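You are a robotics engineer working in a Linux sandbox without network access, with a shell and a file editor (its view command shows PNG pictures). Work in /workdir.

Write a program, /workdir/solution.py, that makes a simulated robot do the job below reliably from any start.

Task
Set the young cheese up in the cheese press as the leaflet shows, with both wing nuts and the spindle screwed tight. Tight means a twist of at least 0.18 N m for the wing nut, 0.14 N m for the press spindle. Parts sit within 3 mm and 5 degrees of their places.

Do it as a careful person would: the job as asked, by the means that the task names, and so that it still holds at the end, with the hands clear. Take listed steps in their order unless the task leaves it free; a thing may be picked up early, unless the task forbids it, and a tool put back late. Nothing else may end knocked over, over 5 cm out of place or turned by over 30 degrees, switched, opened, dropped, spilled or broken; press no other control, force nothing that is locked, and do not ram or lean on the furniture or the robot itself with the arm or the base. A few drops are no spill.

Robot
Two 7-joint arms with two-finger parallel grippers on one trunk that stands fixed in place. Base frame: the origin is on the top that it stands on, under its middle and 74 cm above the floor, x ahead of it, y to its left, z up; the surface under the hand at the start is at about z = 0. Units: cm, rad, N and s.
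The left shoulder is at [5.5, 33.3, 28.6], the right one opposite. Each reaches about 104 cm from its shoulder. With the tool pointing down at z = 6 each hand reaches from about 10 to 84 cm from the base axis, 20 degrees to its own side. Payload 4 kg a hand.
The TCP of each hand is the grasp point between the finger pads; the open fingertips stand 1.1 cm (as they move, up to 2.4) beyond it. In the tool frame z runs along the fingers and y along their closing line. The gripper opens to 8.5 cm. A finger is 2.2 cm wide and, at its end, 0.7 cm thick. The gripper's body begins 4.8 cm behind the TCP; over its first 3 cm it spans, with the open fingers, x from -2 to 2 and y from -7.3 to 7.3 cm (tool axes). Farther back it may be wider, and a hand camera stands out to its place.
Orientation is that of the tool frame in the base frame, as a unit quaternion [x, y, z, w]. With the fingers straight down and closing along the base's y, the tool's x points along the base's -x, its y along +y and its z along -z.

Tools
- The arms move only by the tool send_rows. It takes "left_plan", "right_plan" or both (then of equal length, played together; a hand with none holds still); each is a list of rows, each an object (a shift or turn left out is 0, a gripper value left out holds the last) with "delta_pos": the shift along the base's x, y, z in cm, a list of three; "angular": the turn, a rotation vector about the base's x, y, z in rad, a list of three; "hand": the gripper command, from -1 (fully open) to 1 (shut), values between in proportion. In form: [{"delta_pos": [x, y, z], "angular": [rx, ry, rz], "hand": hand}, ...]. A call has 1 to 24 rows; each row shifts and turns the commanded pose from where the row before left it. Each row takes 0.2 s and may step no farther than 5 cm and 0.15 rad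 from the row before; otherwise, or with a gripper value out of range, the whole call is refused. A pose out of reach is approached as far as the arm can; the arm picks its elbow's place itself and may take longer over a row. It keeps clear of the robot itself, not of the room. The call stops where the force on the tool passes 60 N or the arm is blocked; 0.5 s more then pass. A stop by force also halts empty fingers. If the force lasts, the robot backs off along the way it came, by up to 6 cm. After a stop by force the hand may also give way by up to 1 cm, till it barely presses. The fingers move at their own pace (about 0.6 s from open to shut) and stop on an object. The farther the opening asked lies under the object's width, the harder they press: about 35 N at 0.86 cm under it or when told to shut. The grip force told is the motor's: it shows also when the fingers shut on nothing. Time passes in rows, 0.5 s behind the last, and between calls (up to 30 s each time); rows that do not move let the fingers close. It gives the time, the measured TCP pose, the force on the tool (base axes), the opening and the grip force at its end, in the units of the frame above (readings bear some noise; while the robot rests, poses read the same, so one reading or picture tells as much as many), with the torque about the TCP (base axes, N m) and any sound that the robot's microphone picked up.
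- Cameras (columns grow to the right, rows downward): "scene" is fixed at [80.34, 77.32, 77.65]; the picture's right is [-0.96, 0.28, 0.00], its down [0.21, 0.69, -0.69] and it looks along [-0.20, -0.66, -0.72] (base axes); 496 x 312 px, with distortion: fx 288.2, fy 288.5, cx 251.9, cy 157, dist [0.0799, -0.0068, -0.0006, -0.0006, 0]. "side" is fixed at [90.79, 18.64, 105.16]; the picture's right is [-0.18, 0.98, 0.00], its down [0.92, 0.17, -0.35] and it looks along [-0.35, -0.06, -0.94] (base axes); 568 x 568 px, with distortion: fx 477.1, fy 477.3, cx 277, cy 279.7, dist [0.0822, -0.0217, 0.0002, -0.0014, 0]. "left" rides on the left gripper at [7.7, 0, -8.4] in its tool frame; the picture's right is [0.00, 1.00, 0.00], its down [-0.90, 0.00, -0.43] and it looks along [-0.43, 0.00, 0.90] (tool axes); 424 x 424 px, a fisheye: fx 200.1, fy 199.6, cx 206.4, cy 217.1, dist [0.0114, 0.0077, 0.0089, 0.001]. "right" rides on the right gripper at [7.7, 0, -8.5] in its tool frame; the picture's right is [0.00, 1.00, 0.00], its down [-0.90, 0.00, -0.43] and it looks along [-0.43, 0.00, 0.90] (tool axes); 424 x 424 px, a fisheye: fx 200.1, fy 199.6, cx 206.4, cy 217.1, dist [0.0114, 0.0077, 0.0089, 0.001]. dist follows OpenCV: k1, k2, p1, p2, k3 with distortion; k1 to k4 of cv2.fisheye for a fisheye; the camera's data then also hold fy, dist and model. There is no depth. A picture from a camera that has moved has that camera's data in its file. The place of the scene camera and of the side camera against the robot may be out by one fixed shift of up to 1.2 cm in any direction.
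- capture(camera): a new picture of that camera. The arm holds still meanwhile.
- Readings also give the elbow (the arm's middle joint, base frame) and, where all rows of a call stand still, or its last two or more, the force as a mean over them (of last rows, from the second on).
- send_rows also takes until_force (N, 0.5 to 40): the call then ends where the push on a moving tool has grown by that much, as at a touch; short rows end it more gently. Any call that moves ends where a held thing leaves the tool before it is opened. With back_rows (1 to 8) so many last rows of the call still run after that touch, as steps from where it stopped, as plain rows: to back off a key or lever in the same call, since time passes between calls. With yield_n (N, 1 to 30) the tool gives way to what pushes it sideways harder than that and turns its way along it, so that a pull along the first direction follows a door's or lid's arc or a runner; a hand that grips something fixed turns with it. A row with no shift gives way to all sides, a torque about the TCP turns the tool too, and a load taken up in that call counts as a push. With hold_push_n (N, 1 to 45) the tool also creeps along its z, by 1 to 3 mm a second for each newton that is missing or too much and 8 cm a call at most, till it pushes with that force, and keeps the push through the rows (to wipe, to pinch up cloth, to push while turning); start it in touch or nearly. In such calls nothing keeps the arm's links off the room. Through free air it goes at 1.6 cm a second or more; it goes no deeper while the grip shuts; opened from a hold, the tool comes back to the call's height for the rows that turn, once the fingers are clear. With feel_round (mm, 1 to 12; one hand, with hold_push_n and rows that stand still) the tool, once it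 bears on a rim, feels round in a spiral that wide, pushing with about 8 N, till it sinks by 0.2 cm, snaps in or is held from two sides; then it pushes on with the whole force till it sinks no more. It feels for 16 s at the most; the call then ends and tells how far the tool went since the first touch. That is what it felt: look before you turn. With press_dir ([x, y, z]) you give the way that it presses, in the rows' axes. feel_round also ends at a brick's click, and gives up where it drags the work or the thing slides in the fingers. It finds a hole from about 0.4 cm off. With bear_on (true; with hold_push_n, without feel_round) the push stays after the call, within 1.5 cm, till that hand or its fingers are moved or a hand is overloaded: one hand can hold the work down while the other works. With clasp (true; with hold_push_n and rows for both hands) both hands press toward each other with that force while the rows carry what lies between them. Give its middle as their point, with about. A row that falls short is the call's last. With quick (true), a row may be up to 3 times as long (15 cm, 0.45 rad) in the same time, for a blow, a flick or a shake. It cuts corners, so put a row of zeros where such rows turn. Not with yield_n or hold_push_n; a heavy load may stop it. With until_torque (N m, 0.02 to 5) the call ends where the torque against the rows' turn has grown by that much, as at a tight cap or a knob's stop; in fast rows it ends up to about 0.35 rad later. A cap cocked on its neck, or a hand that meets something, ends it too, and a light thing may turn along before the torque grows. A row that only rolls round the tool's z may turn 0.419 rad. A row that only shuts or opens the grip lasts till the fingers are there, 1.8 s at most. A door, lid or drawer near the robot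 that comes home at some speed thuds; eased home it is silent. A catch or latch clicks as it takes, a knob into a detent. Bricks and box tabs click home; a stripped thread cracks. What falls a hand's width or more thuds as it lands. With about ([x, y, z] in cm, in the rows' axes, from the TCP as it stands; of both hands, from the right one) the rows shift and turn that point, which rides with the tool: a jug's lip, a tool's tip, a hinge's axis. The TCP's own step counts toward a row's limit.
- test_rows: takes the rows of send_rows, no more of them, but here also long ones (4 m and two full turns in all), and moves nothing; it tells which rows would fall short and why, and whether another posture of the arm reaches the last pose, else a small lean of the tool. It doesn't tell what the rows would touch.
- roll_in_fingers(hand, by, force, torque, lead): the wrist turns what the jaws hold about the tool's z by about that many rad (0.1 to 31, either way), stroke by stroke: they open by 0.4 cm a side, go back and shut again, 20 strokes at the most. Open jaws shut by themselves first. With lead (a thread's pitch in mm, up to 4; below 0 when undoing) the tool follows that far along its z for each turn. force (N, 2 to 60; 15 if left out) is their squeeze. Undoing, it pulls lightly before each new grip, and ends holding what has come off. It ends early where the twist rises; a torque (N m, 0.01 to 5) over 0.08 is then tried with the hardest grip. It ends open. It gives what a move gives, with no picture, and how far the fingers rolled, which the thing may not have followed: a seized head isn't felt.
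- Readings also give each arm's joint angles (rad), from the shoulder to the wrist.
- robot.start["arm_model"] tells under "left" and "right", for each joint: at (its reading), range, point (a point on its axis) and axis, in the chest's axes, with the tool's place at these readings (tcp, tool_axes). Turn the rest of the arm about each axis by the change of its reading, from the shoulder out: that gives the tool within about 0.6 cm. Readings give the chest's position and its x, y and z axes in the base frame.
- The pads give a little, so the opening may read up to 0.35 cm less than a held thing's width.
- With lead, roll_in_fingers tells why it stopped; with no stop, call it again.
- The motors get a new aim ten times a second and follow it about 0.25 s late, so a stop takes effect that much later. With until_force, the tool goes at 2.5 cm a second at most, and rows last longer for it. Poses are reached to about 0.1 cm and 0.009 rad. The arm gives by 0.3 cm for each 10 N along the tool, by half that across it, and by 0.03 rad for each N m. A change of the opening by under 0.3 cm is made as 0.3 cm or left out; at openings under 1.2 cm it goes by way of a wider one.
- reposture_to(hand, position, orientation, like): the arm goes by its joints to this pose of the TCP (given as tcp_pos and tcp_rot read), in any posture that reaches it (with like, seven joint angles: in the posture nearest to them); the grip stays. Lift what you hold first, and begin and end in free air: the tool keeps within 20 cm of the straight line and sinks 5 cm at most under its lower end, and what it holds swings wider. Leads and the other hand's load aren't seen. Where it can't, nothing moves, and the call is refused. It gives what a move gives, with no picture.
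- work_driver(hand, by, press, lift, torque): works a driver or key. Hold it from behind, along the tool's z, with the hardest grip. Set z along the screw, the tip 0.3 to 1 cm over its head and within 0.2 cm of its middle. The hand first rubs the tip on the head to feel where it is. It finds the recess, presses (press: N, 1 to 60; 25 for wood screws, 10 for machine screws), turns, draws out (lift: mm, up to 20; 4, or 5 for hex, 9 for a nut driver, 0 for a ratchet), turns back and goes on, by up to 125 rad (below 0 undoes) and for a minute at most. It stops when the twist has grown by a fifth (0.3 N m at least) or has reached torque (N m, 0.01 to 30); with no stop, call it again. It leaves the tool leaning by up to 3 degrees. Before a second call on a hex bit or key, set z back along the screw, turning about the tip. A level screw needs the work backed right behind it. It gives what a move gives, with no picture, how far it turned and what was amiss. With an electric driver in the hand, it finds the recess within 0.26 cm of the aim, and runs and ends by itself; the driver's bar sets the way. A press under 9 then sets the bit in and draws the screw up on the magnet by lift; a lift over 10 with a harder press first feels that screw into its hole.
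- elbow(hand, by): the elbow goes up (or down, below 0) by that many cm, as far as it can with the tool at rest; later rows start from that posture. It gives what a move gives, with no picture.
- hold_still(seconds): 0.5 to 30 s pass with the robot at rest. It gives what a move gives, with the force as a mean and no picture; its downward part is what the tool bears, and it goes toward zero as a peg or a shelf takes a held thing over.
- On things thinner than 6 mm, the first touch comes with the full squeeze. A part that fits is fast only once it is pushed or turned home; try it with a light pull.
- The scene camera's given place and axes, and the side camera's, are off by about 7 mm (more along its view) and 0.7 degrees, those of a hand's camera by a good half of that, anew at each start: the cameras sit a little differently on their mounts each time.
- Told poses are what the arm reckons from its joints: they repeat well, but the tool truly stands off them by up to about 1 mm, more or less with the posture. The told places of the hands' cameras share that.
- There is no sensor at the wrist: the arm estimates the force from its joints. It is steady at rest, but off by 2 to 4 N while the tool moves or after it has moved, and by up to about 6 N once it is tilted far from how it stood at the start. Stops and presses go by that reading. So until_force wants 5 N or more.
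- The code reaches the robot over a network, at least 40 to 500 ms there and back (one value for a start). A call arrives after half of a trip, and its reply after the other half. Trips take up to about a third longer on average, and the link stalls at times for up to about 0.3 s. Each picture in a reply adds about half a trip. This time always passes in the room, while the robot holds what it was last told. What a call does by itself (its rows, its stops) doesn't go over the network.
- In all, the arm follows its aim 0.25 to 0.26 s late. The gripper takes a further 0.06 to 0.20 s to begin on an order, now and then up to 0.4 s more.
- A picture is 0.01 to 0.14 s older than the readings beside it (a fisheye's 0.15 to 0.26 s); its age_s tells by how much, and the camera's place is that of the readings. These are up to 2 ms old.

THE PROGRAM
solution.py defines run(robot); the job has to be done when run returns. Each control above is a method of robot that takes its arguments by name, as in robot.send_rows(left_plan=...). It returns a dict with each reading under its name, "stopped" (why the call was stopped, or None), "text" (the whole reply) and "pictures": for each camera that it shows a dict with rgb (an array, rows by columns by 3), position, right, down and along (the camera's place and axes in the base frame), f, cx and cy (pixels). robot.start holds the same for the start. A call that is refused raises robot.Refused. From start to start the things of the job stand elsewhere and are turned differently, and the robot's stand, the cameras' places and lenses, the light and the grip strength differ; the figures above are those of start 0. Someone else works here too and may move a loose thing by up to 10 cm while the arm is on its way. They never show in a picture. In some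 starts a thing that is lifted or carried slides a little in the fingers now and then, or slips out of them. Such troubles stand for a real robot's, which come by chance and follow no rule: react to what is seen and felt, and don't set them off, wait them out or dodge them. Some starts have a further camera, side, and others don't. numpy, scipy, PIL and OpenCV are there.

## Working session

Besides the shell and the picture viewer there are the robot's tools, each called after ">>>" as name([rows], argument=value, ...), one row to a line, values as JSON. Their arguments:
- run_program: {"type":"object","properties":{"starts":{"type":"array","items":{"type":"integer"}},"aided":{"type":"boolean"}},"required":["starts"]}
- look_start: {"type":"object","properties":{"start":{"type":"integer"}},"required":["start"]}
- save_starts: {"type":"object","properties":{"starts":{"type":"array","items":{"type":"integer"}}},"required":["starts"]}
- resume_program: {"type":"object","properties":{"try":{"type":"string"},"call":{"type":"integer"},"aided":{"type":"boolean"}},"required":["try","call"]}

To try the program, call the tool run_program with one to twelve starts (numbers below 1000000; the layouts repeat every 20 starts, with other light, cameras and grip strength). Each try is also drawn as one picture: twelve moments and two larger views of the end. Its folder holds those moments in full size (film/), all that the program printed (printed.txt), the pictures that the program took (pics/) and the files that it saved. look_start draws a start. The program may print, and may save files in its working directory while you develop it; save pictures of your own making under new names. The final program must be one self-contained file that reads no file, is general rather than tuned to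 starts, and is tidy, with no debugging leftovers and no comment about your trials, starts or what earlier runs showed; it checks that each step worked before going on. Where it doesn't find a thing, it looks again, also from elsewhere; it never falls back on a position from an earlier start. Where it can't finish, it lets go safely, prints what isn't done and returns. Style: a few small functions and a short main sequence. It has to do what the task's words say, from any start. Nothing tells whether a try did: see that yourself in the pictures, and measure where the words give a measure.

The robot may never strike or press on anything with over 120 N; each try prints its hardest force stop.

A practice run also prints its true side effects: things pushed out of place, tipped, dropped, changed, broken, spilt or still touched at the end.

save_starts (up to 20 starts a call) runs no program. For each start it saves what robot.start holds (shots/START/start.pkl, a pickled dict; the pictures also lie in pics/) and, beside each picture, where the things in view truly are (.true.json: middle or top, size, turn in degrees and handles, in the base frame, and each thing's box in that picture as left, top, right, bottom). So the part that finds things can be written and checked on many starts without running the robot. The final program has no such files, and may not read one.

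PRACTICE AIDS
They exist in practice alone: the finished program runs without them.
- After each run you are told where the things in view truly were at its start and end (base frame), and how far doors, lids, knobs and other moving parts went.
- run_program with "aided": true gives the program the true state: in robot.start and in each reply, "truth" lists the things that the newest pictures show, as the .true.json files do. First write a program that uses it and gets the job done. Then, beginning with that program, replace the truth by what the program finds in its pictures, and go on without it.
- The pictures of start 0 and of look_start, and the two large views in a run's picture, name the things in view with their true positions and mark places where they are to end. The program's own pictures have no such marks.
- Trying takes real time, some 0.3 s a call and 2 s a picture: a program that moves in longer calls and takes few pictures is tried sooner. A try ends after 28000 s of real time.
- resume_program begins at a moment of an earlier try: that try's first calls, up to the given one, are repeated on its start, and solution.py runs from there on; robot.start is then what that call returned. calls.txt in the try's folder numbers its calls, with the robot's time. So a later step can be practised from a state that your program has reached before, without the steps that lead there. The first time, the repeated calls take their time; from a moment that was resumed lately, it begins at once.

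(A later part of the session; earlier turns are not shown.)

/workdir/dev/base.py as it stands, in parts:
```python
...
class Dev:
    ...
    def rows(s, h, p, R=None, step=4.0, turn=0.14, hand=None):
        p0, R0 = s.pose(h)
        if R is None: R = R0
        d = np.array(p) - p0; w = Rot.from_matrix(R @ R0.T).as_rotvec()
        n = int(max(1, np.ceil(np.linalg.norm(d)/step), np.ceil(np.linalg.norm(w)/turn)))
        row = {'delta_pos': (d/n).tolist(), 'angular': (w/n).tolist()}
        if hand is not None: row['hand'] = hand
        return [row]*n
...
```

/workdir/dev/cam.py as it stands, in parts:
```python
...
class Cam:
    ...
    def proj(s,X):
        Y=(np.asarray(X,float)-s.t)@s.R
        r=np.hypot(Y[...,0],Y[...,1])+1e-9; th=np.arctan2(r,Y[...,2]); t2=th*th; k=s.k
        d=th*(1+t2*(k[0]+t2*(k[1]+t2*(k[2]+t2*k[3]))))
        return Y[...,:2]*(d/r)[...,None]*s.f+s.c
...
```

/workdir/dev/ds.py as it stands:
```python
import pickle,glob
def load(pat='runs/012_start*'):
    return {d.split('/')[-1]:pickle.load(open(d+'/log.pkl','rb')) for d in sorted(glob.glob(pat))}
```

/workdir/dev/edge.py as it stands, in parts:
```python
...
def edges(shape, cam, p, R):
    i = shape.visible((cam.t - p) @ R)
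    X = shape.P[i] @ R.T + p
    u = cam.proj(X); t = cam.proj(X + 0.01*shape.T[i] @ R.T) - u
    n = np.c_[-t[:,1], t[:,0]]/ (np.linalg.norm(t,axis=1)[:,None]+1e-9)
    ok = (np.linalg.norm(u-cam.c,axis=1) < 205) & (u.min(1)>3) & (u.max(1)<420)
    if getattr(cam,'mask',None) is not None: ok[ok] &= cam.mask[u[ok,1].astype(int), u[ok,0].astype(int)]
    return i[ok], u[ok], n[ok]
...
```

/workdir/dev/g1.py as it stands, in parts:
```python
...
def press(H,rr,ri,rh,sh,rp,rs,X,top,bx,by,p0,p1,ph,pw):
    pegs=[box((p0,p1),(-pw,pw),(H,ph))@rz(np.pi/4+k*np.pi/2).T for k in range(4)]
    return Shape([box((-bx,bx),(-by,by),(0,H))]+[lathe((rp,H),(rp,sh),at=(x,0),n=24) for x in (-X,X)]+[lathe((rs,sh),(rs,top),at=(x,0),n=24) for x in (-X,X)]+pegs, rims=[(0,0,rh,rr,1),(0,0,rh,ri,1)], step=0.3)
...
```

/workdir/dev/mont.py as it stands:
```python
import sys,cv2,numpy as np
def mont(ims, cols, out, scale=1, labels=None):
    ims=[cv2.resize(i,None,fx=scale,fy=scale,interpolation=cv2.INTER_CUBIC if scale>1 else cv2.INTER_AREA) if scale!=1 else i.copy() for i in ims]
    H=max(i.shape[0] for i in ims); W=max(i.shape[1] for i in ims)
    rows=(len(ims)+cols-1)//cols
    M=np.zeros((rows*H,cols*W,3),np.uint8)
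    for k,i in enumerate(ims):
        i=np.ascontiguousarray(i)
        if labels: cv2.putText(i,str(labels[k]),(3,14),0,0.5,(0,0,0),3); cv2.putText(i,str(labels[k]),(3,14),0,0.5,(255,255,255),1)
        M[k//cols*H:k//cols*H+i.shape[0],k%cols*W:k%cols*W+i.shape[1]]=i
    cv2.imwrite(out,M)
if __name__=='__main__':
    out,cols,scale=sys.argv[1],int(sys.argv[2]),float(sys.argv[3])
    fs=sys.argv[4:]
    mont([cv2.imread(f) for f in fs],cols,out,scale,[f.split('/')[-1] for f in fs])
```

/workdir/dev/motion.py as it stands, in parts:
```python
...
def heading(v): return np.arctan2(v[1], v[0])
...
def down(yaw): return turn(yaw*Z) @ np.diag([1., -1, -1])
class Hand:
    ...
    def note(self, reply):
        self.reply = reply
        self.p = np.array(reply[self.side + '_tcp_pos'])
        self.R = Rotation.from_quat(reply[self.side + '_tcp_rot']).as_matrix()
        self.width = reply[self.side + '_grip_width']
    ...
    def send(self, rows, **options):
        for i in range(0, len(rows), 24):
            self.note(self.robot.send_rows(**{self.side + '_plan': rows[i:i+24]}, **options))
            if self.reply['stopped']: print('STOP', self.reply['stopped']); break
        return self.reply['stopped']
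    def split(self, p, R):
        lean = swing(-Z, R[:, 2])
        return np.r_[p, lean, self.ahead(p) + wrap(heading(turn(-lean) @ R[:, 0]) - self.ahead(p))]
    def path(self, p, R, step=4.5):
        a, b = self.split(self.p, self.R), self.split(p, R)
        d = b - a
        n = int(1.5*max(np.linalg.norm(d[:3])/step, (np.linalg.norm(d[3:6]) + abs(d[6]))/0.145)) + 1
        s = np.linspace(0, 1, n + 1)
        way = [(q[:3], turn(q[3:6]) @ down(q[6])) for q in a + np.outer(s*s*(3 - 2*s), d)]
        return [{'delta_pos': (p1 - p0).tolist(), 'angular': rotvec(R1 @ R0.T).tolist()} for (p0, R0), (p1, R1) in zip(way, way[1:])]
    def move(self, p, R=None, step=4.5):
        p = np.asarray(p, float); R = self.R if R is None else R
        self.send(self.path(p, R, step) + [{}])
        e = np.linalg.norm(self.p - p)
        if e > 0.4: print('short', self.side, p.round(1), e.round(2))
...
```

```bash
cd /workdir && tail -5 runs/018_start0/calls.txt; cat > dev/e11.py <<'E'
def run(robot):
    A, B = Hand(robot, 'left'), Hand(robot, 'right')
    r = robot.hold_still(seconds=0.5); A.note(r); B.note(r)
    def tr(*names):
        T = robot.capture(camera='side')['truth']
        return [t for t in T if t['name'] in names]
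    def say(h, tag=''):
        k = h.reply; print('yaw %.2f'%heading(h.R[:,0]), k[h.side+'_force'], k[h.side+'_wrist_torque'][2], h.width, tag, [l for l in k['text'].split('\n') if 'sound' in l or 'hear' in l or 'crack' in l] or '')
    t = [t for t in tr('wing nut') if t['centre'][1] > 15][0]; n = np.array(t['centre']); R = down(np.radians(t['yaw'])-0.4)
    A.move([n[0],n[1],16.6], R); A.send([{'hand':1},{}]); say(A)
    for k in range(22):
        A.send([{'angular':[0,0,-0.02]}]*2+[{},{}]); say(A, [t['yaw'] for t in tr('wing nut','cheese press')] if k%2 else '')
    A.send([{'hand':0},{},{}]); say(A)
    A.move(A.p+Z*8)
E
cat dev/motion.py dev/e11.py > solution.py
```

```text
359 808.6 s send_rows
360 810.2 s send_rows
361 810.5 s capture
362 812.4 s send_rows
363 814.0 s send_rows
```

>>> resume_program(try="runs/018_start0", call=363, aided=true)

```text
start 0: the program ran to its end; ended at 865 s after 39 calls; force stops 0; side effects: none; picture: runs/019_start0/film.png
truly, at the start (base frame, cm): cheese press middle [44.3, 12.9, 7.5], turned -97.0 degrees; draining disc middle [60.3, -13.8, 2.0], turned 86.0 degrees; cheese mould middle [69.7, -11.5, 3.3], turned -109.0 degrees; young cheese middle [48.6, -9.5, 3.0], turned -32.0 degrees; wooden follower middle [40.5, -23.0, 2.8], turned 67.0 degrees; crossbar middle [61.4, 37.6, 1.6], turned -86.0 degrees; press spindle middle [47.5, 46.1, 3.3], turned -72.0 degrees; wing nut middle [52.9, 29.5, 1.9], turned 43.0 degrees; wing nut middle [58.3, 52.0, 1.9], turned -108.0 degrees; mould parts board middle [52.4, -19.3, 0.8], turned 86.0 degrees; spindle parts board middle [52.1, 39.6, 1.9], turned 87.0 degrees; cheese press leaflet middle [24.8, 7.6, 13.3], turned 92.0 degrees
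truly, at the end (base frame, cm): cheese press middle [44.3, 12.9, 7.5], turned -97.0 degrees; draining disc middle [44.2, 12.9, 2.2], turned 119.0 degrees; cheese mould middle [44.3, 12.9, 5.4], turned -71.0 degrees; wooden follower middle [44.3, 12.8, 8.9], turned 106.0 degrees; crossbar middle [44.4, 12.9, 13.0], turned -97.0 degrees; press spindle middle [44.4, 12.9, 14.3], turned 24.0 degrees; wing nut middle [45.1, 19.9, 14.8], turned 10.0 degrees; wing nut middle [43.4, 6.0, 14.9], turned -144.0 degrees; cheese press leaflet middle [24.8, 7.6, 13.3], turned 92.0 degrees; spindle parts board middle [52.1, 39.6, 1.9], turned 87.0 degrees; mould parts board middle [52.4, -19.3, 0.8], turned 86.0 degrees; kitchen door lever middle [22.9, -69.4, 28.1], turned to -0.0 degrees (shut 0.0, open 40.0)
truly, parts that move: kitchen door lever turns from 0 (shut) to 40 (open) degrees: -0 at the start, -0 to -0 on the way, -0 at the end
yaw 0.35 [-0.7, 1.1, 1.9] -0.06 1.66  
yaw 0.31 [-1.1, 1.7, 1.3] 0.26 1.66  
yaw 0.27 [-0.2, 0.1, 2.0] 0.34 1.7 [-97.0, 43.0, -144.0] 
yaw 0.24 [-1.3, 0.5, 1.5] 0.25 1.7  
yaw 0.20 [-0.6, 0.6, 2.0] 0.25 1.78 [-97.0, 42.0, -144.0] 
yaw 0.17 [-1.4, -0.1, 1.5] 0.4 1.78  
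yaw 0.12 [-1.4, -0.4, 1.7] 0.47 1.81 [-97.0, 39.0, -144.0] 
yaw 0.09 [0.4, 0.5, 1.0] 0.82 1.81  
yaw 0.05 [-1.0, -0.3, 1.3] 0.74 1.81 [-97.0, 35.0, -144.0] 
yaw 0.01 [0.8, 0.8, 1.4] 0.68 1.85  
yaw -0.02 [-1.3, -1.3, 0.9] 0.75 1.85 [-97.0, 32.0, -144.0] 
yaw -0.07 [-1.4, -2.0, 1.4] 0.82 1.85  
yaw -0.11 [-0.5, -1.2, 0.6] 0.94 1.85 [-97.0, 27.0, -144.0] 
yaw -0.14 [-1.6, -2.2, 0.1] 0.99 1.89  
yaw -0.18 [1.2, -0.6, 0.5] 1.09 1.89 [-97.0, 24.0, -144.0] 
yaw -0.22 [-2.5, -0.7, 1.2] 1.1 1.92  
yaw -0.26 [0.1, -0.4, 0.8] 1.16 1.92 [-97.0, 20.0, -144.0] 
yaw -0.30 [-0.8, -0.4, 0.6] 1.21 1.96  
yaw -0.34 [1.3, 0.5, 0.0] 1.28 2.0 [-97.0, 16.0, -144.0] 
yaw -0.38 [0.8, -0.7, 1.0] 1.31 2.04  
yaw -0.41 [1.6, -1.3, 1.2] 1.31 2.07 [-97.0, 14.0, -144.0] 
yaw -0.45 [-0.1, -1.3, 0.7] 1.34 2.11  
yaw -0.49 [0.3, -1.2, 0.2] 1.35 2.18 [-97.0, 11.0, -144.0] 
yaw -0.54 [-0.2, 1.1, 0.1] -0.07 4.25
```

```bash
cd /workdir
cat > dev/c1.py <<'E'
from ds import *; from cam import *; from mont import mont
np.set_printoptions(suppress=True, linewidth=170, precision=2)
D=load(); rows={}
def disc(c,r,z,r0=0):
    g=np.mgrid[-r:r:.15,-r:r:.15].reshape(2,-1).T; n=np.linalg.norm(g,axis=1); g=g[(n<r)&(n>=r0)]
    return np.c_[g+c[:2],np.full(len(g),z)]
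def samp(cam,P):
    u=cam.proj(P); ok=(np.linalg.norm(u-cam.c,axis=1)<185)&(u[:,1]<250)&(u.min(1)>0)
    if ok.mean()<.3: return None
    u=u[ok].round().astype(int); return cam.rgb[u[:,1],u[:,0]].astype(float)
pts=[]
for k,d in D.items():
    T=d['truth']
    for l in d['log']:
        if l['tag'] not in('survey','cal'): continue
        cam=Cam(l['pic'])
        g=np.mgrid[35:70:.5,-55:55:.5].reshape(2,-1).T; G=np.c_[g,np.zeros(len(g))]
        for t in T:
            if 'board' in t['name']: G=G[np.abs(G[:,:2]-t['centre'][:2]).max(1)>17]
            if t['name']=='cheese press': G=G[np.linalg.norm(G[:,:2]-t['centre'][:2],axis=1)>11]
        u=cam.proj(G); ok=(np.linalg.norm(u-cam.c,axis=1)<170)&(u[:,1]<250)&(u.min(1)>0); u=u[ok].round().astype(int)
        tab=np.median(cam.rgb[u[:,1],u[:,0]],0)
        if l['tag']=='survey': print(k[-2:],l['side'][0],tab,end=' | ')
        for t in T:
            c=np.array(t['centre']); n=t['name']
            P={'cheese press':lambda:disc(c,5,1.8),'draining disc':lambda:disc(c,2.5,c[2]+.4),'cheese mould':lambda:disc(c,2.2,c[2]+1.5),'young cheese':lambda:disc(c,1.8,c[2]+1.5),
               'wooden follower':lambda:disc(c,2,c[2]-.8),'crossbar':lambda:disc(c,1.4,c[2]+.8,.7),'wing nut':lambda:disc(c,.8,c[2]),
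               'mould parts board':lambda:disc(c,12,.8),'spindle parts board':lambda:disc(c,12,.8)}.get(n)
            if P is None: continue
            s=samp(cam,P())
            if s is None: continue
            v=np.log(np.median(s,0)+10)-np.log(tab+10); rows.setdefault(n,[]).append([v[0]-v[1],v[1]-v[2],v[1]])
    print()
for n,r in rows.items():
    r=np.array(r); print('%-20s'%n,len(r),'R-G',np.percentile(r[:,0],[5,50,95]),'G-B',np.percentile(r[:,1],[5,50,95]),'G',np.percentile(r[:,2],[5,50,95]))
ims=[]
for k in ('012_start27','012_start31'):
    for l in D[k]['log']:
        if l['side']=='right' and l['tag'] in ('survey','draining disc','cheese mould','wooden follower'): ims.append(l['pic']['rgb'][:300,:,::-1])
mont(ims,4,'tmp/a.png')
E
python3 dev/c1.py
```

```text
20 l [163. 179. 159.] | 20 l [184. 199. 180.] | 20 r [179. 195. 172.] | 20 r [171. 188. 163.] | 
21 l [216.  216.5 195. ] | 21 l [210. 210. 190.] | 21 r [197. 207. 183.] | 21 r [202. 210. 185.] | 
22 l [165. 176. 146.] | 22 l [168. 183. 154.] | 22 r [172. 179. 153.] | 22 r [188. 194. 168.] | 
23 l [172. 186. 159.] | 23 l [192. 210. 181.] | 23 r [182. 195. 169.] | 23 r [193. 204. 182.] | 
24 l [185. 199. 181.] | 24 l [178. 189. 175.] | 24 r [216. 234. 217.] | 24 r [201. 216. 204.] | 
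25 l [172. 181. 161.] | 25 l [178. 186. 167.] | 25 r [167. 182. 164.] | 25 r [173. 185. 169.] | 
27 l [201. 208. 168.] | 27 l [184. 190. 157.] | 27 r [175. 183. 159.] | 27 r [190. 198. 174.] | 
30 l [182. 186. 164.] | 30 l [193. 198. 173.] | 30 r [213. 224. 205.] | 30 r [196. 206. 190.] | 
31 l [172. 183. 168.] | 31 l [197. 209. 194.] | 31 r [194. 197. 180.] | 31 r [193. 195. 180.] | 
37 l [230. 241. 203.] | 37 l [219. 229. 196.] | 37 r [171. 181. 159.] | 37 r [174. 183. 162.] | 
cheese press         132 R-G [-0.5  -0.31  0.02] G-B [-0.48 -0.35 -0.13] G [-0.83 -0.47 -0.04]
crossbar             37 R-G [0.05 0.39 0.7 ] G-B [0.02 1.11 1.26] G [-1.08 -0.45  0.21]
wing nut             139 R-G [0.04 0.21 0.43] G-B [0.08 0.78 1.26] G [-0.67 -0.26  0.09]
spindle parts board  70 R-G [0.06 0.1  0.15] G-B [0.05 0.1  0.25] G [0.   0.08 0.12]
young cheese         83 R-G [0.06 0.08 0.13] G-B [0.06 0.1  0.28] G [0.03 0.1  0.16]
draining disc        57 R-G [0.11 0.15 0.19] G-B [0.13 0.24 0.34] G [-0.05 -0.    0.07]
cheese mould         24 R-G [0.06 0.09 0.31] G-B [-0.01  0.09  0.21] G [-1.19 -0.35 -0.  ]
wooden follower      47 R-G [0.15 0.25 0.36] G-B [0.28 0.57 0.8 ] G [-0.45 -0.23 -0.01]
mould parts board    70 R-G [0.4  0.47 0.53] G-B [0.31 0.4  0.47] G [-0.93 -0.82 -0.67]
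```

View /workdir/tmp/a.png

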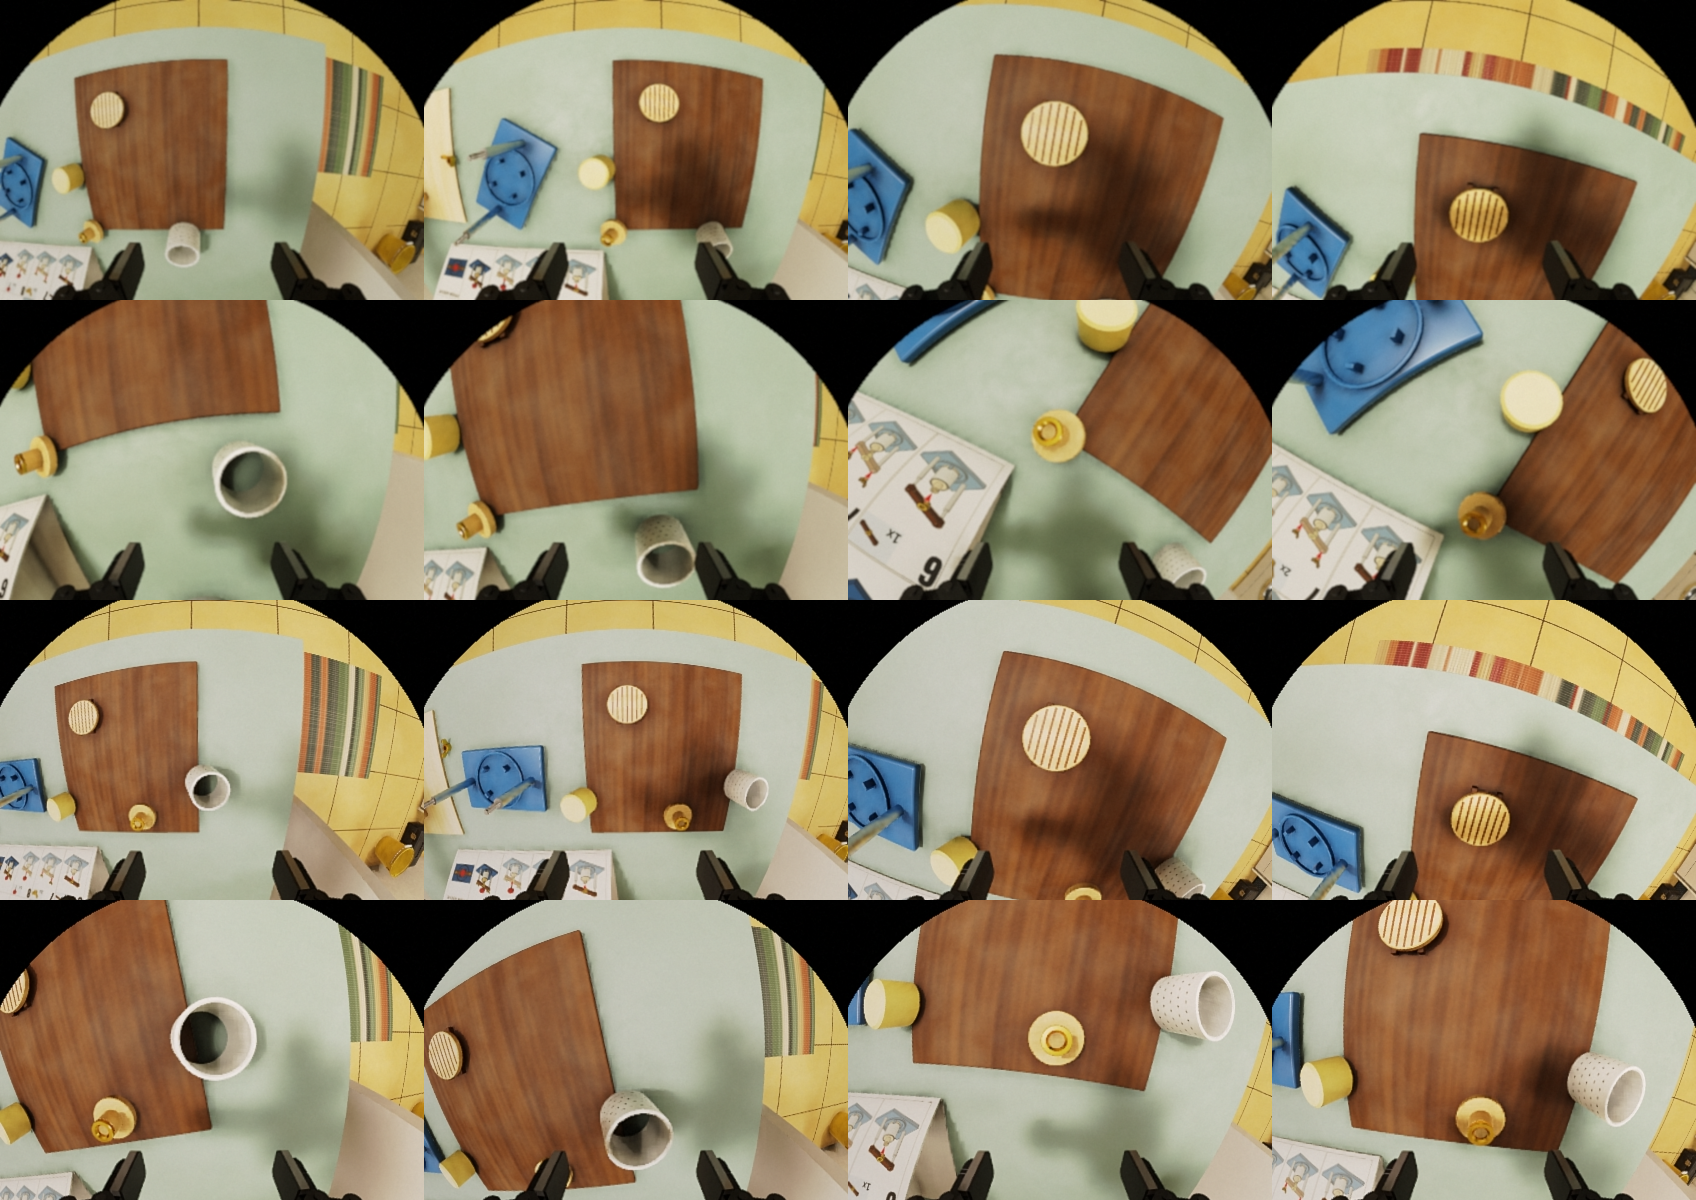

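```bash
cd /workdir
cat > dev/v2.py <<'E'
from ds import *; from mont import *; from cam import *
D=load(); ims=[]
def crop(l,c,half):
    cam=Cam(l['pic']); u=cam.proj(np.array(c)); k=500/(2*half)
    return cv2.warpAffine(np.ascontiguousarray(l['pic']['rgb'][:,:,::-1]),np.array([[k,0,-k*(u[0]-half)],[0,k,-k*(u[1]-half)]]),(500,500),flags=cv2.INTER_CUBIC)
d=D['012_start31']; T={t['name']:t for t in d['truth']}
print([ (t['centre'],t['size'],t['yaw']) for k in D for t in D[k]['truth'] if 'leaflet' in t['name']])
cal=[l for l in d['log'] if l['tag']=='cal']
ims+=[crop(cal[3],np.array(T['cheese press']['centre'])*[1,1,.4],110), crop(cal[9],np.array(T['cheese press']['centre'])*[1,1,.4],110)]
ims+=[crop([l for l in d['log'] if l['tag']=='wooden follower'][1],T['wooden follower']['centre'],40)]
ims+=[cv2.resize(cal[k]['pic']['rgb'][:,:,::-1],(500,500)) for k in (0,7)]
s=d['start']['pictures']['scene']['rgb'][:,:,::-1]
ims+=[cv2.resize(s[:250,150:400],(500,500))]
mont(ims,3,'tmp/a.png')
E
python3 dev/v2.py
```

```text
[([24.8, 7.6, 13.3], [42.0, 19.3, 26.5], 92.0), ([20.0, 2.7, 13.3], [42.0, 19.3, 26.5], 89.0), ([25.0, -6.0, 13.3], [42.0, 19.3, 26.5], 90.0), ([27.0, -10.1, 13.3], [42.0, 19.3, 26.5], 89.0), ([19.7, 1.2, 13.3], [42.0, 19.3, 26.5], 91.0), ([19.7, -0.8, 13.3], [42.0, 19.3, 26.5], 93.0), ([19.9, 6.2, 13.3], [42.0, 19.3, 26.5], 90.0), ([25.1, 8.2, 13.3], [42.0, 19.3, 26.5], 85.0), ([19.6, 4.5, 13.3], [42.0, 19.3, 26.5], 93.0), ([24.8, -1.5, 13.3], [42.0, 19.3, 26.5], 83.0)]
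```

View /workdir/tmp/a.png

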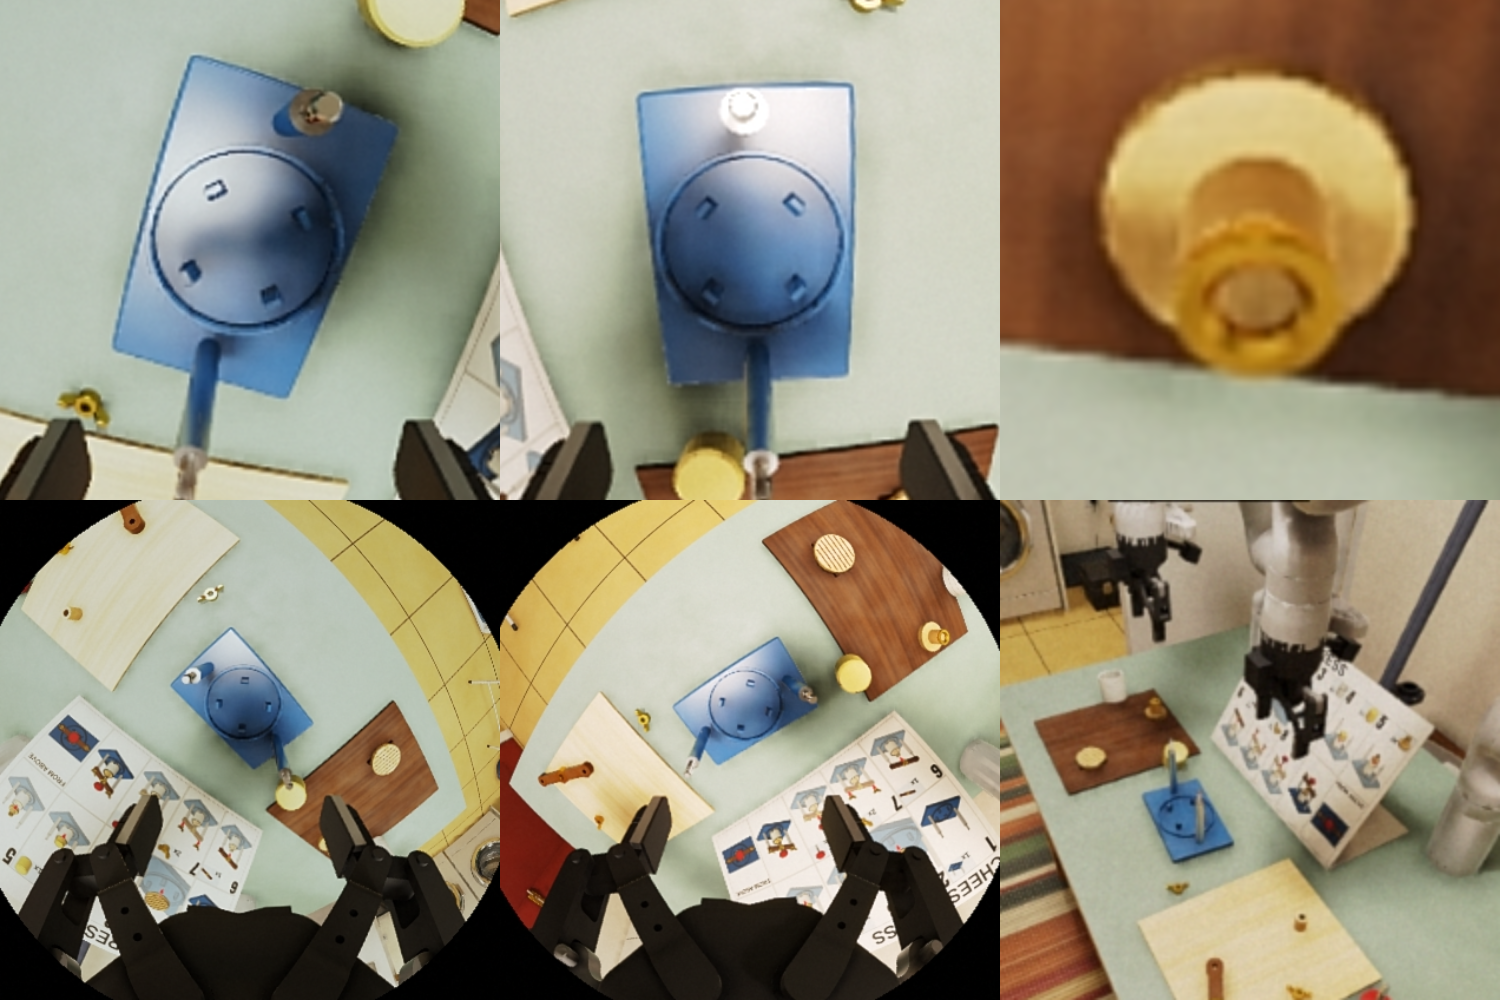

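```bash
mkdir -p /workdir/src && cd /workdir && cat > src/1_geometry.py <<'E'
"""Sets the young cheese up in the cheese press, as the leaflet shows.

Things are found by laying the outlines of their shapes on the edges in the hand cameras' pictures.
Lengths are in cm and a pose is a 4 x 4 matrix. A thing's own frame has its origin in the middle of
its underside, and its z along the axis that ends up vertical.
"""
from dataclasses import dataclass
from itertools import product

import cv2
import numpy as np
from numpy.lib.stride_tricks import sliding_window_view
from numpy.linalg import inv, norm
from scipy.ndimage import gaussian_filter, maximum_filter
from scipy.spatial import ConvexHull
from scipy.spatial.transform import Rotation

X, Y, Z = np.eye(3)


class Setback(Exception):
    """A step did not work out, and may be tried again."""


# ---------------------------------------------------------------- geometry

def pose(place=(0, 0, 0), spin=(0, 0, 0)):
    """The pose of a place and a rotation vector."""
    at = np.eye(4)
    at[:3, :3], at[:3, 3] = cv2.Rodrigues(np.asarray(spin, float))[0], place
    return at


def spin_of(at):
    return Rotation.from_matrix(at[:3, :3]).as_rotvec()


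def apply(at, points):
    return points @ at[:3, :3].T + at[:3, 3]


def unit(v):
    return v / (norm(v, axis=-1, keepdims=True) + 1e-12)


def wrap(angle, period=2 * np.pi):
    return (angle + period / 2) % period - period / 2


def heading(v):
    return np.arctan2(v[1], v[0])


def swing(a, b):
    """The shortest rotation vector that turns direction a into direction b."""
    return unit(np.cross(a, b)) * np.arctan2(norm(np.cross(a, b)), a @ b)


def tilt(at):
    return np.degrees(np.arccos(np.clip(at[2, 2], -1, 1)))


def aimed(place, z, x):
    """The pose at place whose z lies along z, and whose x lies as near to x as it can."""
    at, y = pose(place), unit(np.cross(z, x))
    at[:3, :3] = np.column_stack([np.cross(y, unit(z)), y, unit(z)])
    return at


def downward(place, yaw):
    """A tool pose with the fingers straight down and the camera toward yaw."""
    return pose(place, yaw * Z) @ pose(spin=np.pi * X)


def box(xs, ys, zs):
    return np.array(list(product(xs, ys, zs)), float)


def lathe(*profile, x=0, sides=32):
    """The corners of a turned piece, from the (radius, height) pairs of its profile."""
    a = (np.arange(sides) + 0.5) * 2 * np.pi / sides
    return np.vstack([np.c_[x + r * np.cos(a), r * np.sin(a), np.full(sides, z)] for r, z in profile])


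def around(piece, count, first=0):
    return [apply(pose(spin=(first + 2 * np.pi * k / count) * Z), piece) for k in range(count)]


def hull_edges(piece, step):
    """Rows of point, tangent, the normals of the two faces, length and sharpness, along all edges."""
    hull = ConvexHull(piece)
    normals = hull.equations[:, :3]
    for i, k in np.ndindex(hull.neighbors.shape):
        j = hull.neighbors[i, k]
        bend = normals[i] @ normals[j]
        if j > i and bend < 0.9999:
            a, b = piece[np.delete(hull.simplices[i], k)]
            n = max(1, round(norm(b - a) / step))
            for t in (np.arange(n) + 0.5) / n:
                yield [*(a + t * (b - a)), *unit(b - a), *normals[i], *normals[j], norm(b - a) / n, bend < 0.9]


def rim_edges(x, radius, z, up, step):
    """The same rows for the rim of a hole in a face that looks up (1) or down (-1)."""
    n = round(2 * np.pi * radius / step)
    for a in np.arange(n) * 2 * np.pi / n:
        c, s = np.cos(a), np.sin(a)
        yield [x + radius * c, radius * s, z, -s, c, 0, 0, 0, up, 0, 0, up, 2 * np.pi * radius / n, True]


class Solid:
    """Convex pieces that block the view."""

    def __init__(self, pieces):
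        self.planes = [np.unique(ConvexHull(piece).equations.round(6), axis=0) for piece in pieces]

    def hides(self, points, eye):
        hidden = np.zeros(len(points), bool)
        for planes in self.planes:
            rate = (eye - points) @ planes[:, :3].T + 1e-9
            cut = -(points @ planes[:, :3].T + planes[:, 3] + 0.02) / rate
            hidden |= np.where(rate < 0, cut, 0).max(1) < np.where(rate > 0, cut, 1).min(1)
        return hidden


class Shape(Solid):
    """Convex pieces and the rims of holes, with points along their edges and over their faces."""

    def __init__(self, pieces, rims=(), step=0.2, walls=None):
        super().__init__(walls or pieces)
        rows = [row for piece in pieces for row in hull_edges(piece, step)]
        rows += [row for rim in rims for row in rim_edges(*rim, step)]
        self.points, self.tangents, *self.faces, rest = np.hsplit(np.array(rows, float), [3, 6, 9, 12])
        self.lengths, self.sharp = rest[:, 0], rest[:, 1] > 0
        self.corners = np.vstack(pieces)
        self.middle = (self.corners.min(0) + self.corners.max(0)) / 2
        self.radius = norm(self.corners - self.middle, axis=1).max()
        mix = np.random.default_rng(0).dirichlet
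        inside = [mix(np.full(len(p), 2 / len(p)), int(ConvexHull(p).area)) @ p for p in pieces]
        self.cloud = np.vstack([self.corners, self.points[::5], *inside])

    def outline(self, eye):
        """The indices of the edge points that show from eye."""
        front, back = [((eye - self.points) * normals).sum(1) > 0 for normals in self.faces]
        shown = np.flatnonzero((front != back) | (front & self.sharp))
        return shown[~self.hides(self.points[shown], eye)]
E
cat > src/3_vision.py <<'E'


# ---------------------------------------------------------------- vision

class View:
    """A picture from a hand camera, with the (solid, pose) pairs that block parts of it."""

    def __init__(self, hand, picture, blockers=()):
        self.hand, self.blockers, self.rgb = hand, list(blockers), picture['rgb']
        self.told = aimed(picture['position'], np.array(picture['along']), np.array(picture['right']))
        self.focal, self.centre = np.array([picture['f'], picture['fy']]), np.array([picture['cx'], picture['cy']])
        self.lens = [*picture['dist'][::-1], 1]
        self.image = cv2.GaussianBlur(np.log(self.rgb.astype(np.float32) + 60), (0, 0), 0.6)
        gx, gy = (cv2.Scharr(self.image, -1, *order, scale=1 / 32) for order in ((1, 0), (0, 1)))
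        squares = ((gx + 1j * gy) ** 2).sum(2)
        self.edges = (squares / (abs(squares) + FAINT ** 2)).astype(np.complex64)

    @property
    def camera(self):
        return self.told @ self.hand.mount

    def project(self, points):
        p = apply(inv(self.camera), points)
        angle = np.arctan2(norm(p[..., :2], axis=-1), p[..., 2])
        return unit(p[..., :2]) * (angle * np.polyval(self.lens, angle ** 2))[..., None] * self.focal + self.centre

    def shows(self, points, blockers=()):
        shown = norm((self.project(points) - self.centre) / self.focal, axis=1) < 0.98
        for solid, at in [*self.blockers, *blockers]:
            local = apply(inv(at), np.vstack([points[shown], self.camera[:3, 3]]))
            shown[shown] = ~solid.hides(local[:-1], local[-1])
        return shown

    def outline(self, shape, at, blockers=()):
        """For the visible edge points of a shape: their places, their pixels, the normals of the
        outline in the picture, the pixels gained per cm along each base axis, and their lengths."""
        eye = self.camera[:3, 3]
        i = shape.outline(apply(inv(at), eye))
        i = i[self.shows(apply(at, shape.points[i]), blockers)]
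        points = apply(at, shape.points[i])
        across = np.cross(unit(points - eye), shape.tangents[i] @ at[:3, :3].T)
        pixels = self.project(points)
        rate = (self.project(points + 0.01 * unit(across)) - pixels) / 0.01
        gains = unit(across) * norm(rate, axis=1, keepdims=True)
        return points, pixels, unit(rate), gains, shape.lengths[i] * norm(across, axis=1)

    def seek(self, pixels, normals, reach):
        """How far along each normal the likeliest edge lies, and how clear it is (0 to 1)."""
        steps = np.arange(-2 * reach - 1, 2 * reach + 1.1, 0.5)
        profiles = sample(self.image, pixels[:, None] + steps[:, None] * normals[:, None], cv2.INTER_CUBIC)
        slope = norm(profiles[:, 2:] - profiles[:, :-2], axis=2)
        before, here, after, steps = slope[:, :-2], slope[:, 1:-1], slope[:, 2:], steps[2:-2]
        merit = ((here > before) & (here >= after)) * np.minimum(here, 0.3) * np.exp(-0.5 * (steps / reach) ** 2)
        best = np.arange(len(pixels)), merit.argmax(1)
        a, b, c = before[best], here[best], after[best]
        offsets = steps[best[1]] + np.clip(0.25 * (a - c) / (a - 2 * b + c - 1e-9), -0.5, 0.5)
        return offsets, np.minimum(b / 0.12, 1) * (merit[best] > 0)


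def sample(image, pixels, mode=cv2.INTER_LINEAR):
    return cv2.remap(image, pixels.astype(np.float32), None, mode)


def doubled(normals):
    """Directions as complex numbers that agree with View.edges where an edge lies across them."""
    return (normals[:, 0] - 1j * normals[:, 1]) ** 2


def refine(shape, at, views, slack, axes=np.eye(3), blockers=(), reaches=(4, 3, 2, 1.5, 1, 1)):
    """The pose near at that lays the outline on the views' edges. slack tells how far it may shift
    along and turn about the axes; with six more numbers, the camera's mount is corrected as well."""
    slack = np.r_[slack, np.zeros(12 - len(slack))] + 1e-6
    moved = np.zeros(12)
    for reach in reaches:
        pivot, rows = apply(at, shape.middle), [np.zeros((1, 14))]
        for view in views:
            points, pixels, normals, gains, _ = view.outline(shape, at, blockers)
            if len(points):
                eye, camera = view.camera[:3, 3], view.camera[:3, :3]
                rows.append(np.column_stack([gains @ axes, np.cross(points - pivot, gains) @ axes, -gains @ camera,
                                             np.cross(gains, points - eye) @ camera, *view.seek(pixels, normals, reach)]))
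        rows = np.vstack(rows)
        rates, offsets, clear, step = rows[:, :12], rows[:, 12], rows[:, 13], np.zeros(12)
        for _ in range(5):
            weighted = rates.T * clear / (1 + (2 * (offsets - rates @ step) / reach) ** 2)
            step = np.linalg.solve(weighted @ rates + np.diag(slack ** -2), weighted @ offsets - moved / slack ** 2)
        moved += step
        at = pose(pivot + axes @ step[:3], axes @ step[3:6]) @ pose(-pivot) @ at
        views[0].hand.mount = views[0].hand.mount @ pose(step[6:9], step[9:])
    return at
E
cat > src/2_things.py <<'E'


FAINT = 0.03


def reach_of_tips(width):
    """How far the fingertips stand beyond the TCP at this opening."""
    return np.sqrt(5.715 ** 2 - (width / 2 - 0.5) ** 2) - 3.16


def gripper_boxes(width):
    """The gripper as boxes in the tool frame: lowest and highest corners; the camera comes last."""
    tip, half, span = reach_of_tips(width), width / 2, 6.6 + 0.11 * width
    return np.array([[[-1.1, half, -1], [1.1, half + 0.75, tip]], [[-1.1, -half - 0.75, -1], [1.1, -half, tip]],
                     [[-1.1, half, -3], [1.1, half + 1.4, tip - 0.6]], [[-1.1, -half - 1.4, -3], [1.1, -half, tip - 0.6]],
                     [[-2, half, -5], [2, half + 3.2, tip - 3.7]], [[-2, -half - 3.2, -5], [2, -half, tip - 3.7]],
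                     [[-2, -span, -10], [2, span, -4.5]], [[-5.6, -3.8, -16], [3.8, 3.8, -8.3]],
                     [[-4.6, -4.6, -35], [8.3, 4.6, -15]], [[3.8, -1.7, -12], [10, 1.7, -8.2]]])
E
cat > dev/core.py <<'E'
import glob, os, pickle, types, time
_root = os.path.dirname(os.path.dirname(os.path.abspath(__file__)))
for _f in sorted(glob.glob(_root+'/src/*.py')): exec(compile(open(_f).read(), _f, 'exec'))
from mont import mont
np.set_printoptions(suppress=True, linewidth=170, precision=2)
class FakeHand:
    def __init__(s): s.mount = np.eye(4)
def grip_solid(w): return Solid([box(*b.T) for b in gripper_boxes(w)[:-1]])
def dataset(pat='runs/012_start*'):
    out = {}
    for f in sorted(glob.glob(pat)):
        d = pickle.load(open(f+'/log.pkl','rb')); d['hands'] = {'left':FakeHand(),'right':FakeHand()}; S = grip_solid(8.5)
        for l in d['log']:
            T = np.eye(4); T[:3,:3] = l['R']; T[:3,3] = l['p']; l['tool'] = T
            l['view'] = View(d['hands'][l['side']], l['pic'], [(S, T)])
        out[int(f.split('start')[-1])] = d
    return out
def draw(view, shape, at, blockers=(), size=300, half=None, dots=True):
    U = view.project(apply(at, shape.corners)); c = (U.min(0)+U.max(0))/2; half = half or min(212, (U.max(0)-U.min(0)).max()/2+6)
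    k = size/(2*half); M = np.array([[k,0,-k*(c[0]-half)],[0,k,-k*(c[1]-half)]])
    im = cv2.warpAffine(np.ascontiguousarray(view.rgb[:,:,::-1]), M, (size,size), flags=cv2.INTER_CUBIC)
    if dots:
        for q in view.outline(shape, at, blockers)[1]@M[:,:2].T+M[:,2]: cv2.circle(im,(int(q[0]*8),int(q[1]*8)),6,(255,0,255),-1,cv2.LINE_AA,3)
    return im
def fit_dims(make, dims, items, fixed=(), reach=1.0):
    """one GN step on dimensions; items = [(view, pose, blockers)]"""
    from scipy.spatial import cKDTree
    S = make(**dims); keys = [k for k in dims if k not in fixed]; f = lambda s: np.c_[s.points, s.faces[0]+s.faces[1], np.abs(s.tangents)]
    Ds = []
    for k in keys:
        S2 = make(**{**dims, k: dims[k]+0.003}); D = S2.points[cKDTree(f(S2)).query(f(S))[1]]-S.points
        D -= S.tangents*(D*S.tangents).sum(1)[:,None]; D[norm(D,axis=1)>0.012] = 0; Ds.append(D/0.003)
    tree = cKDTree(S.points); J=[]; d=[]; w=[]
    for view, at, bl in items:
        P,u,n,g,_ = view.outline(S, at, bl)
        if not len(P): continue
        i = tree.query(apply(inv(at),P))[1]; a,b = view.seek(u,n,reach); d.append(a); w.append(b)
        J.append(np.array([(D[i]*(g@at[:3,:3])).sum(1) for D in Ds]).T)
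    J=np.vstack(J); d=np.concatenate(d); w0=np.concatenate(w); dz=np.zeros(len(keys))
    for _ in range(5):
        W=J.T*w0/(1+(2*(d-J@dz)/reach)**2); dz=np.linalg.solve(W@J+np.eye(len(keys))*400, W@d)
    return {**dims, **{k: dims[k]+v for k,v in zip(keys,dz)}}, np.median(np.abs(d))
E
cat > dev/g3.py <<'E'
from core import *
D = dataset()
def press(bx,by,H,b,z0,ro,ri,rh,rp,sh,rs,top,x0,p0,p1,pw,ph,step=0.3):
    return Shape([np.vstack([box((-bx,bx),(-by,by),(z0,H-b)), box((b-bx,bx-b),(b-by,by-b),(H,))])]
      +[lathe((rp,H),(rp,sh),x=x,sides=20) for x in(-x0,x0)]+[lathe((rs,sh),(rs,top),x=x,sides=20) for x in(-x0,x0)]
      +around(box((p0,p1),(-pw,pw),(H,ph)),4,np.pi/4), rims=[(0,ro,rh,1),(0,ri,rh,1)], step=step)
dims=dict(bx=9.2,by=6,H=1.8,b=.2,z0=0.1,ro=5.6,ri=5.25,rh=2.2,rp=.7,sh=12.2,rs=.35,top=15,x0=7,p0=3.0,p1=3.7,pw=.45,ph=3.3)
G=[]
for s,d in D.items():
    t=[t for t in d['truth'] if t['name']=='cheese press'][0]
    for side in ('left','right'):
        G.append([s,side,[l['view'] for l in d['log'] if l['side']==side and l['tag']=='cal'], pose([*t['centre'][:2],0],np.radians(t['yaw'])*Z), t])
SL=[1,1,0,0,0,.1,.3,.3,.3,.01,.01,.01]
for it in range(7):
    S=press(**dims)
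    for g in G: g[3]=refine(S,g[3],g[2],SL,reaches=(5,4,3,2,1.5,1) if it==0 else (1,1))
    dims,med=fit_dims(press,dims,[(v,g[3],()) for g in G for v in g[2]],fixed=('x0',),reach=1.5 if it<2 else 1)
    if it in(0,3,6): print(round(med,3),{k:round(float(v),2) for k,v in dims.items()})
for s,side,V,at,t in G: print(s,side[0],at[:2,3]-t['centre'][:2],'%.1f'%(np.degrees(heading(at[:3,0]))-t['yaw']),V[0].hand.mount[:3,3],np.degrees(spin_of(V[0].hand.mount)))
mont([draw(G[k][2][j],S,G[k][3],size=500) for k,j in((16,3),(17,4),(3,1))],3,'tmp/a.png')
E
time python3 dev/g3.py
```

```text
0.397 {'bx': 9.2, 'by': 5.99, 'H': 1.73, 'b': 0.14, 'z0': 0.09, 'ro': 5.51, 'ri': 5.23, 'rh': 2.21, 'rp': 0.71, 'sh': 12.24, 'rs': 0.34, 'top': 15.03, 'x0': 7.0, 'p0': 3.03, 'p1': 3.73, 'pw': 0.47, 'ph': 3.33}
0.215 {'bx': 9.2, 'by': 6.0, 'H': 1.5, 'b': -0.0, 'z0': 0.22, 'ro': 5.21, 'ri': 5.21, 'rh': 2.25, 'rp': 0.71, 'sh': 12.19, 'rs': 0.33, 'top': 15.03, 'x0': 7.0, 'p0': 3.03, 'p1': 3.76, 'pw': 0.46, 'ph': 3.41}
0.215 {'bx': 9.2, 'by': 6.0, 'H': 1.49, 'b': -0.0, 'z0': 0.35, 'ro': 5.21, 'ri': 5.21, 'rh': 2.24, 'rp': 0.71, 'sh': 12.19, 'rs': 0.33, 'top': 15.03, 'x0': 7.0, 'p0': 3.03, 'p1': 3.76, 'pw': 0.46, 'ph': 3.39}
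20 l [ 0.15 -0.01] 0.2 [ 0.03 -0.09  0.07] [-0.23  0.44  0.08]
20 r [0.06 0.05] 0.1 [ 0.06 -0.21  0.71] [-0.79 -0.02  0.71]
21 l [ 0.06 -0.06] -0.5 [ 0.24 -0.13 -0.36] [-0.85 -0.13  0.36]
21 r [ 0.08 -0.03] -0.2 [-0.02 -0.28 -0.56] [-0.41 -0.19 -0.34]
22 l [ 0.12 -0.11] 0.6 [-0.11  0.09 -0.47] [-0.02  0.53  0.36]
22 r [ 0.03 -0.04] 0.8 [ 0.18 -0.81  0.06] [-0.4  0.2 -0.8]
23 l [-0.   -0.11] 0.7 [ 0.1  -0.09 -0.69] [-0.28  0.65 -0.18]
23 r [ 0.03 -0.08] 0.5 [0.42 0.09 0.14] [0.06 0.52 0.26]
24 l [-0.08 -0.02] -0.6 [ 0.07 -0.07  0.39] [-0.02  0.13  0.36]
24 r [-0.02 -0.04] -0.6 [-0.23 -0.32  0.03] [-0.49  0.16  0.07]
25 l [0.12 0.09] -0.2 [-0.09  0.33  0.08] [-0.26  0.15  0.26]
25 r [-0.03  0.04] -0.2 [ 0.1  -0.13 -0.75] [-0.52 -0.2   0.24]
27 l [-0.09 -0.01] 0.1 [-0.35 -0.27 -0.47] [-0.08  0.11  0.71]
27 r [-0.11  0.  ] 0.2 [-0.12  0.22 -0.73] [-0.82  0.31  0.49]
30 l [ 0.04 -0.1 ] 0.2 [ 0.17 -0.21 -0.08] [-0.45  0.31 -0.13]
30 r [ 0.04 -0.08] -0.4 [-0.11 -0.01 -0.27] [-0.43  0.28  0.37]
31 l [0.17 0.11] -0.5 [ 0.09 -0.12  0.16] [-0.72  0.11  0.14]
31 r [-0.    0.06] -0.4 [-0.26 -0.23 -0.58] [-0.71  0.22  0.44]
37 l [-0.12  0.03] -0.4 [-0.13  0.13  0.39] [-0.02  0.72 -0.47]
37 r [0.06 0.01] -0.3 [0.21 0.16 0.59] [-0.6  -0.01  0.03]
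real	0m27.911s
user	0m27.047s
sys	0m1.705s
```

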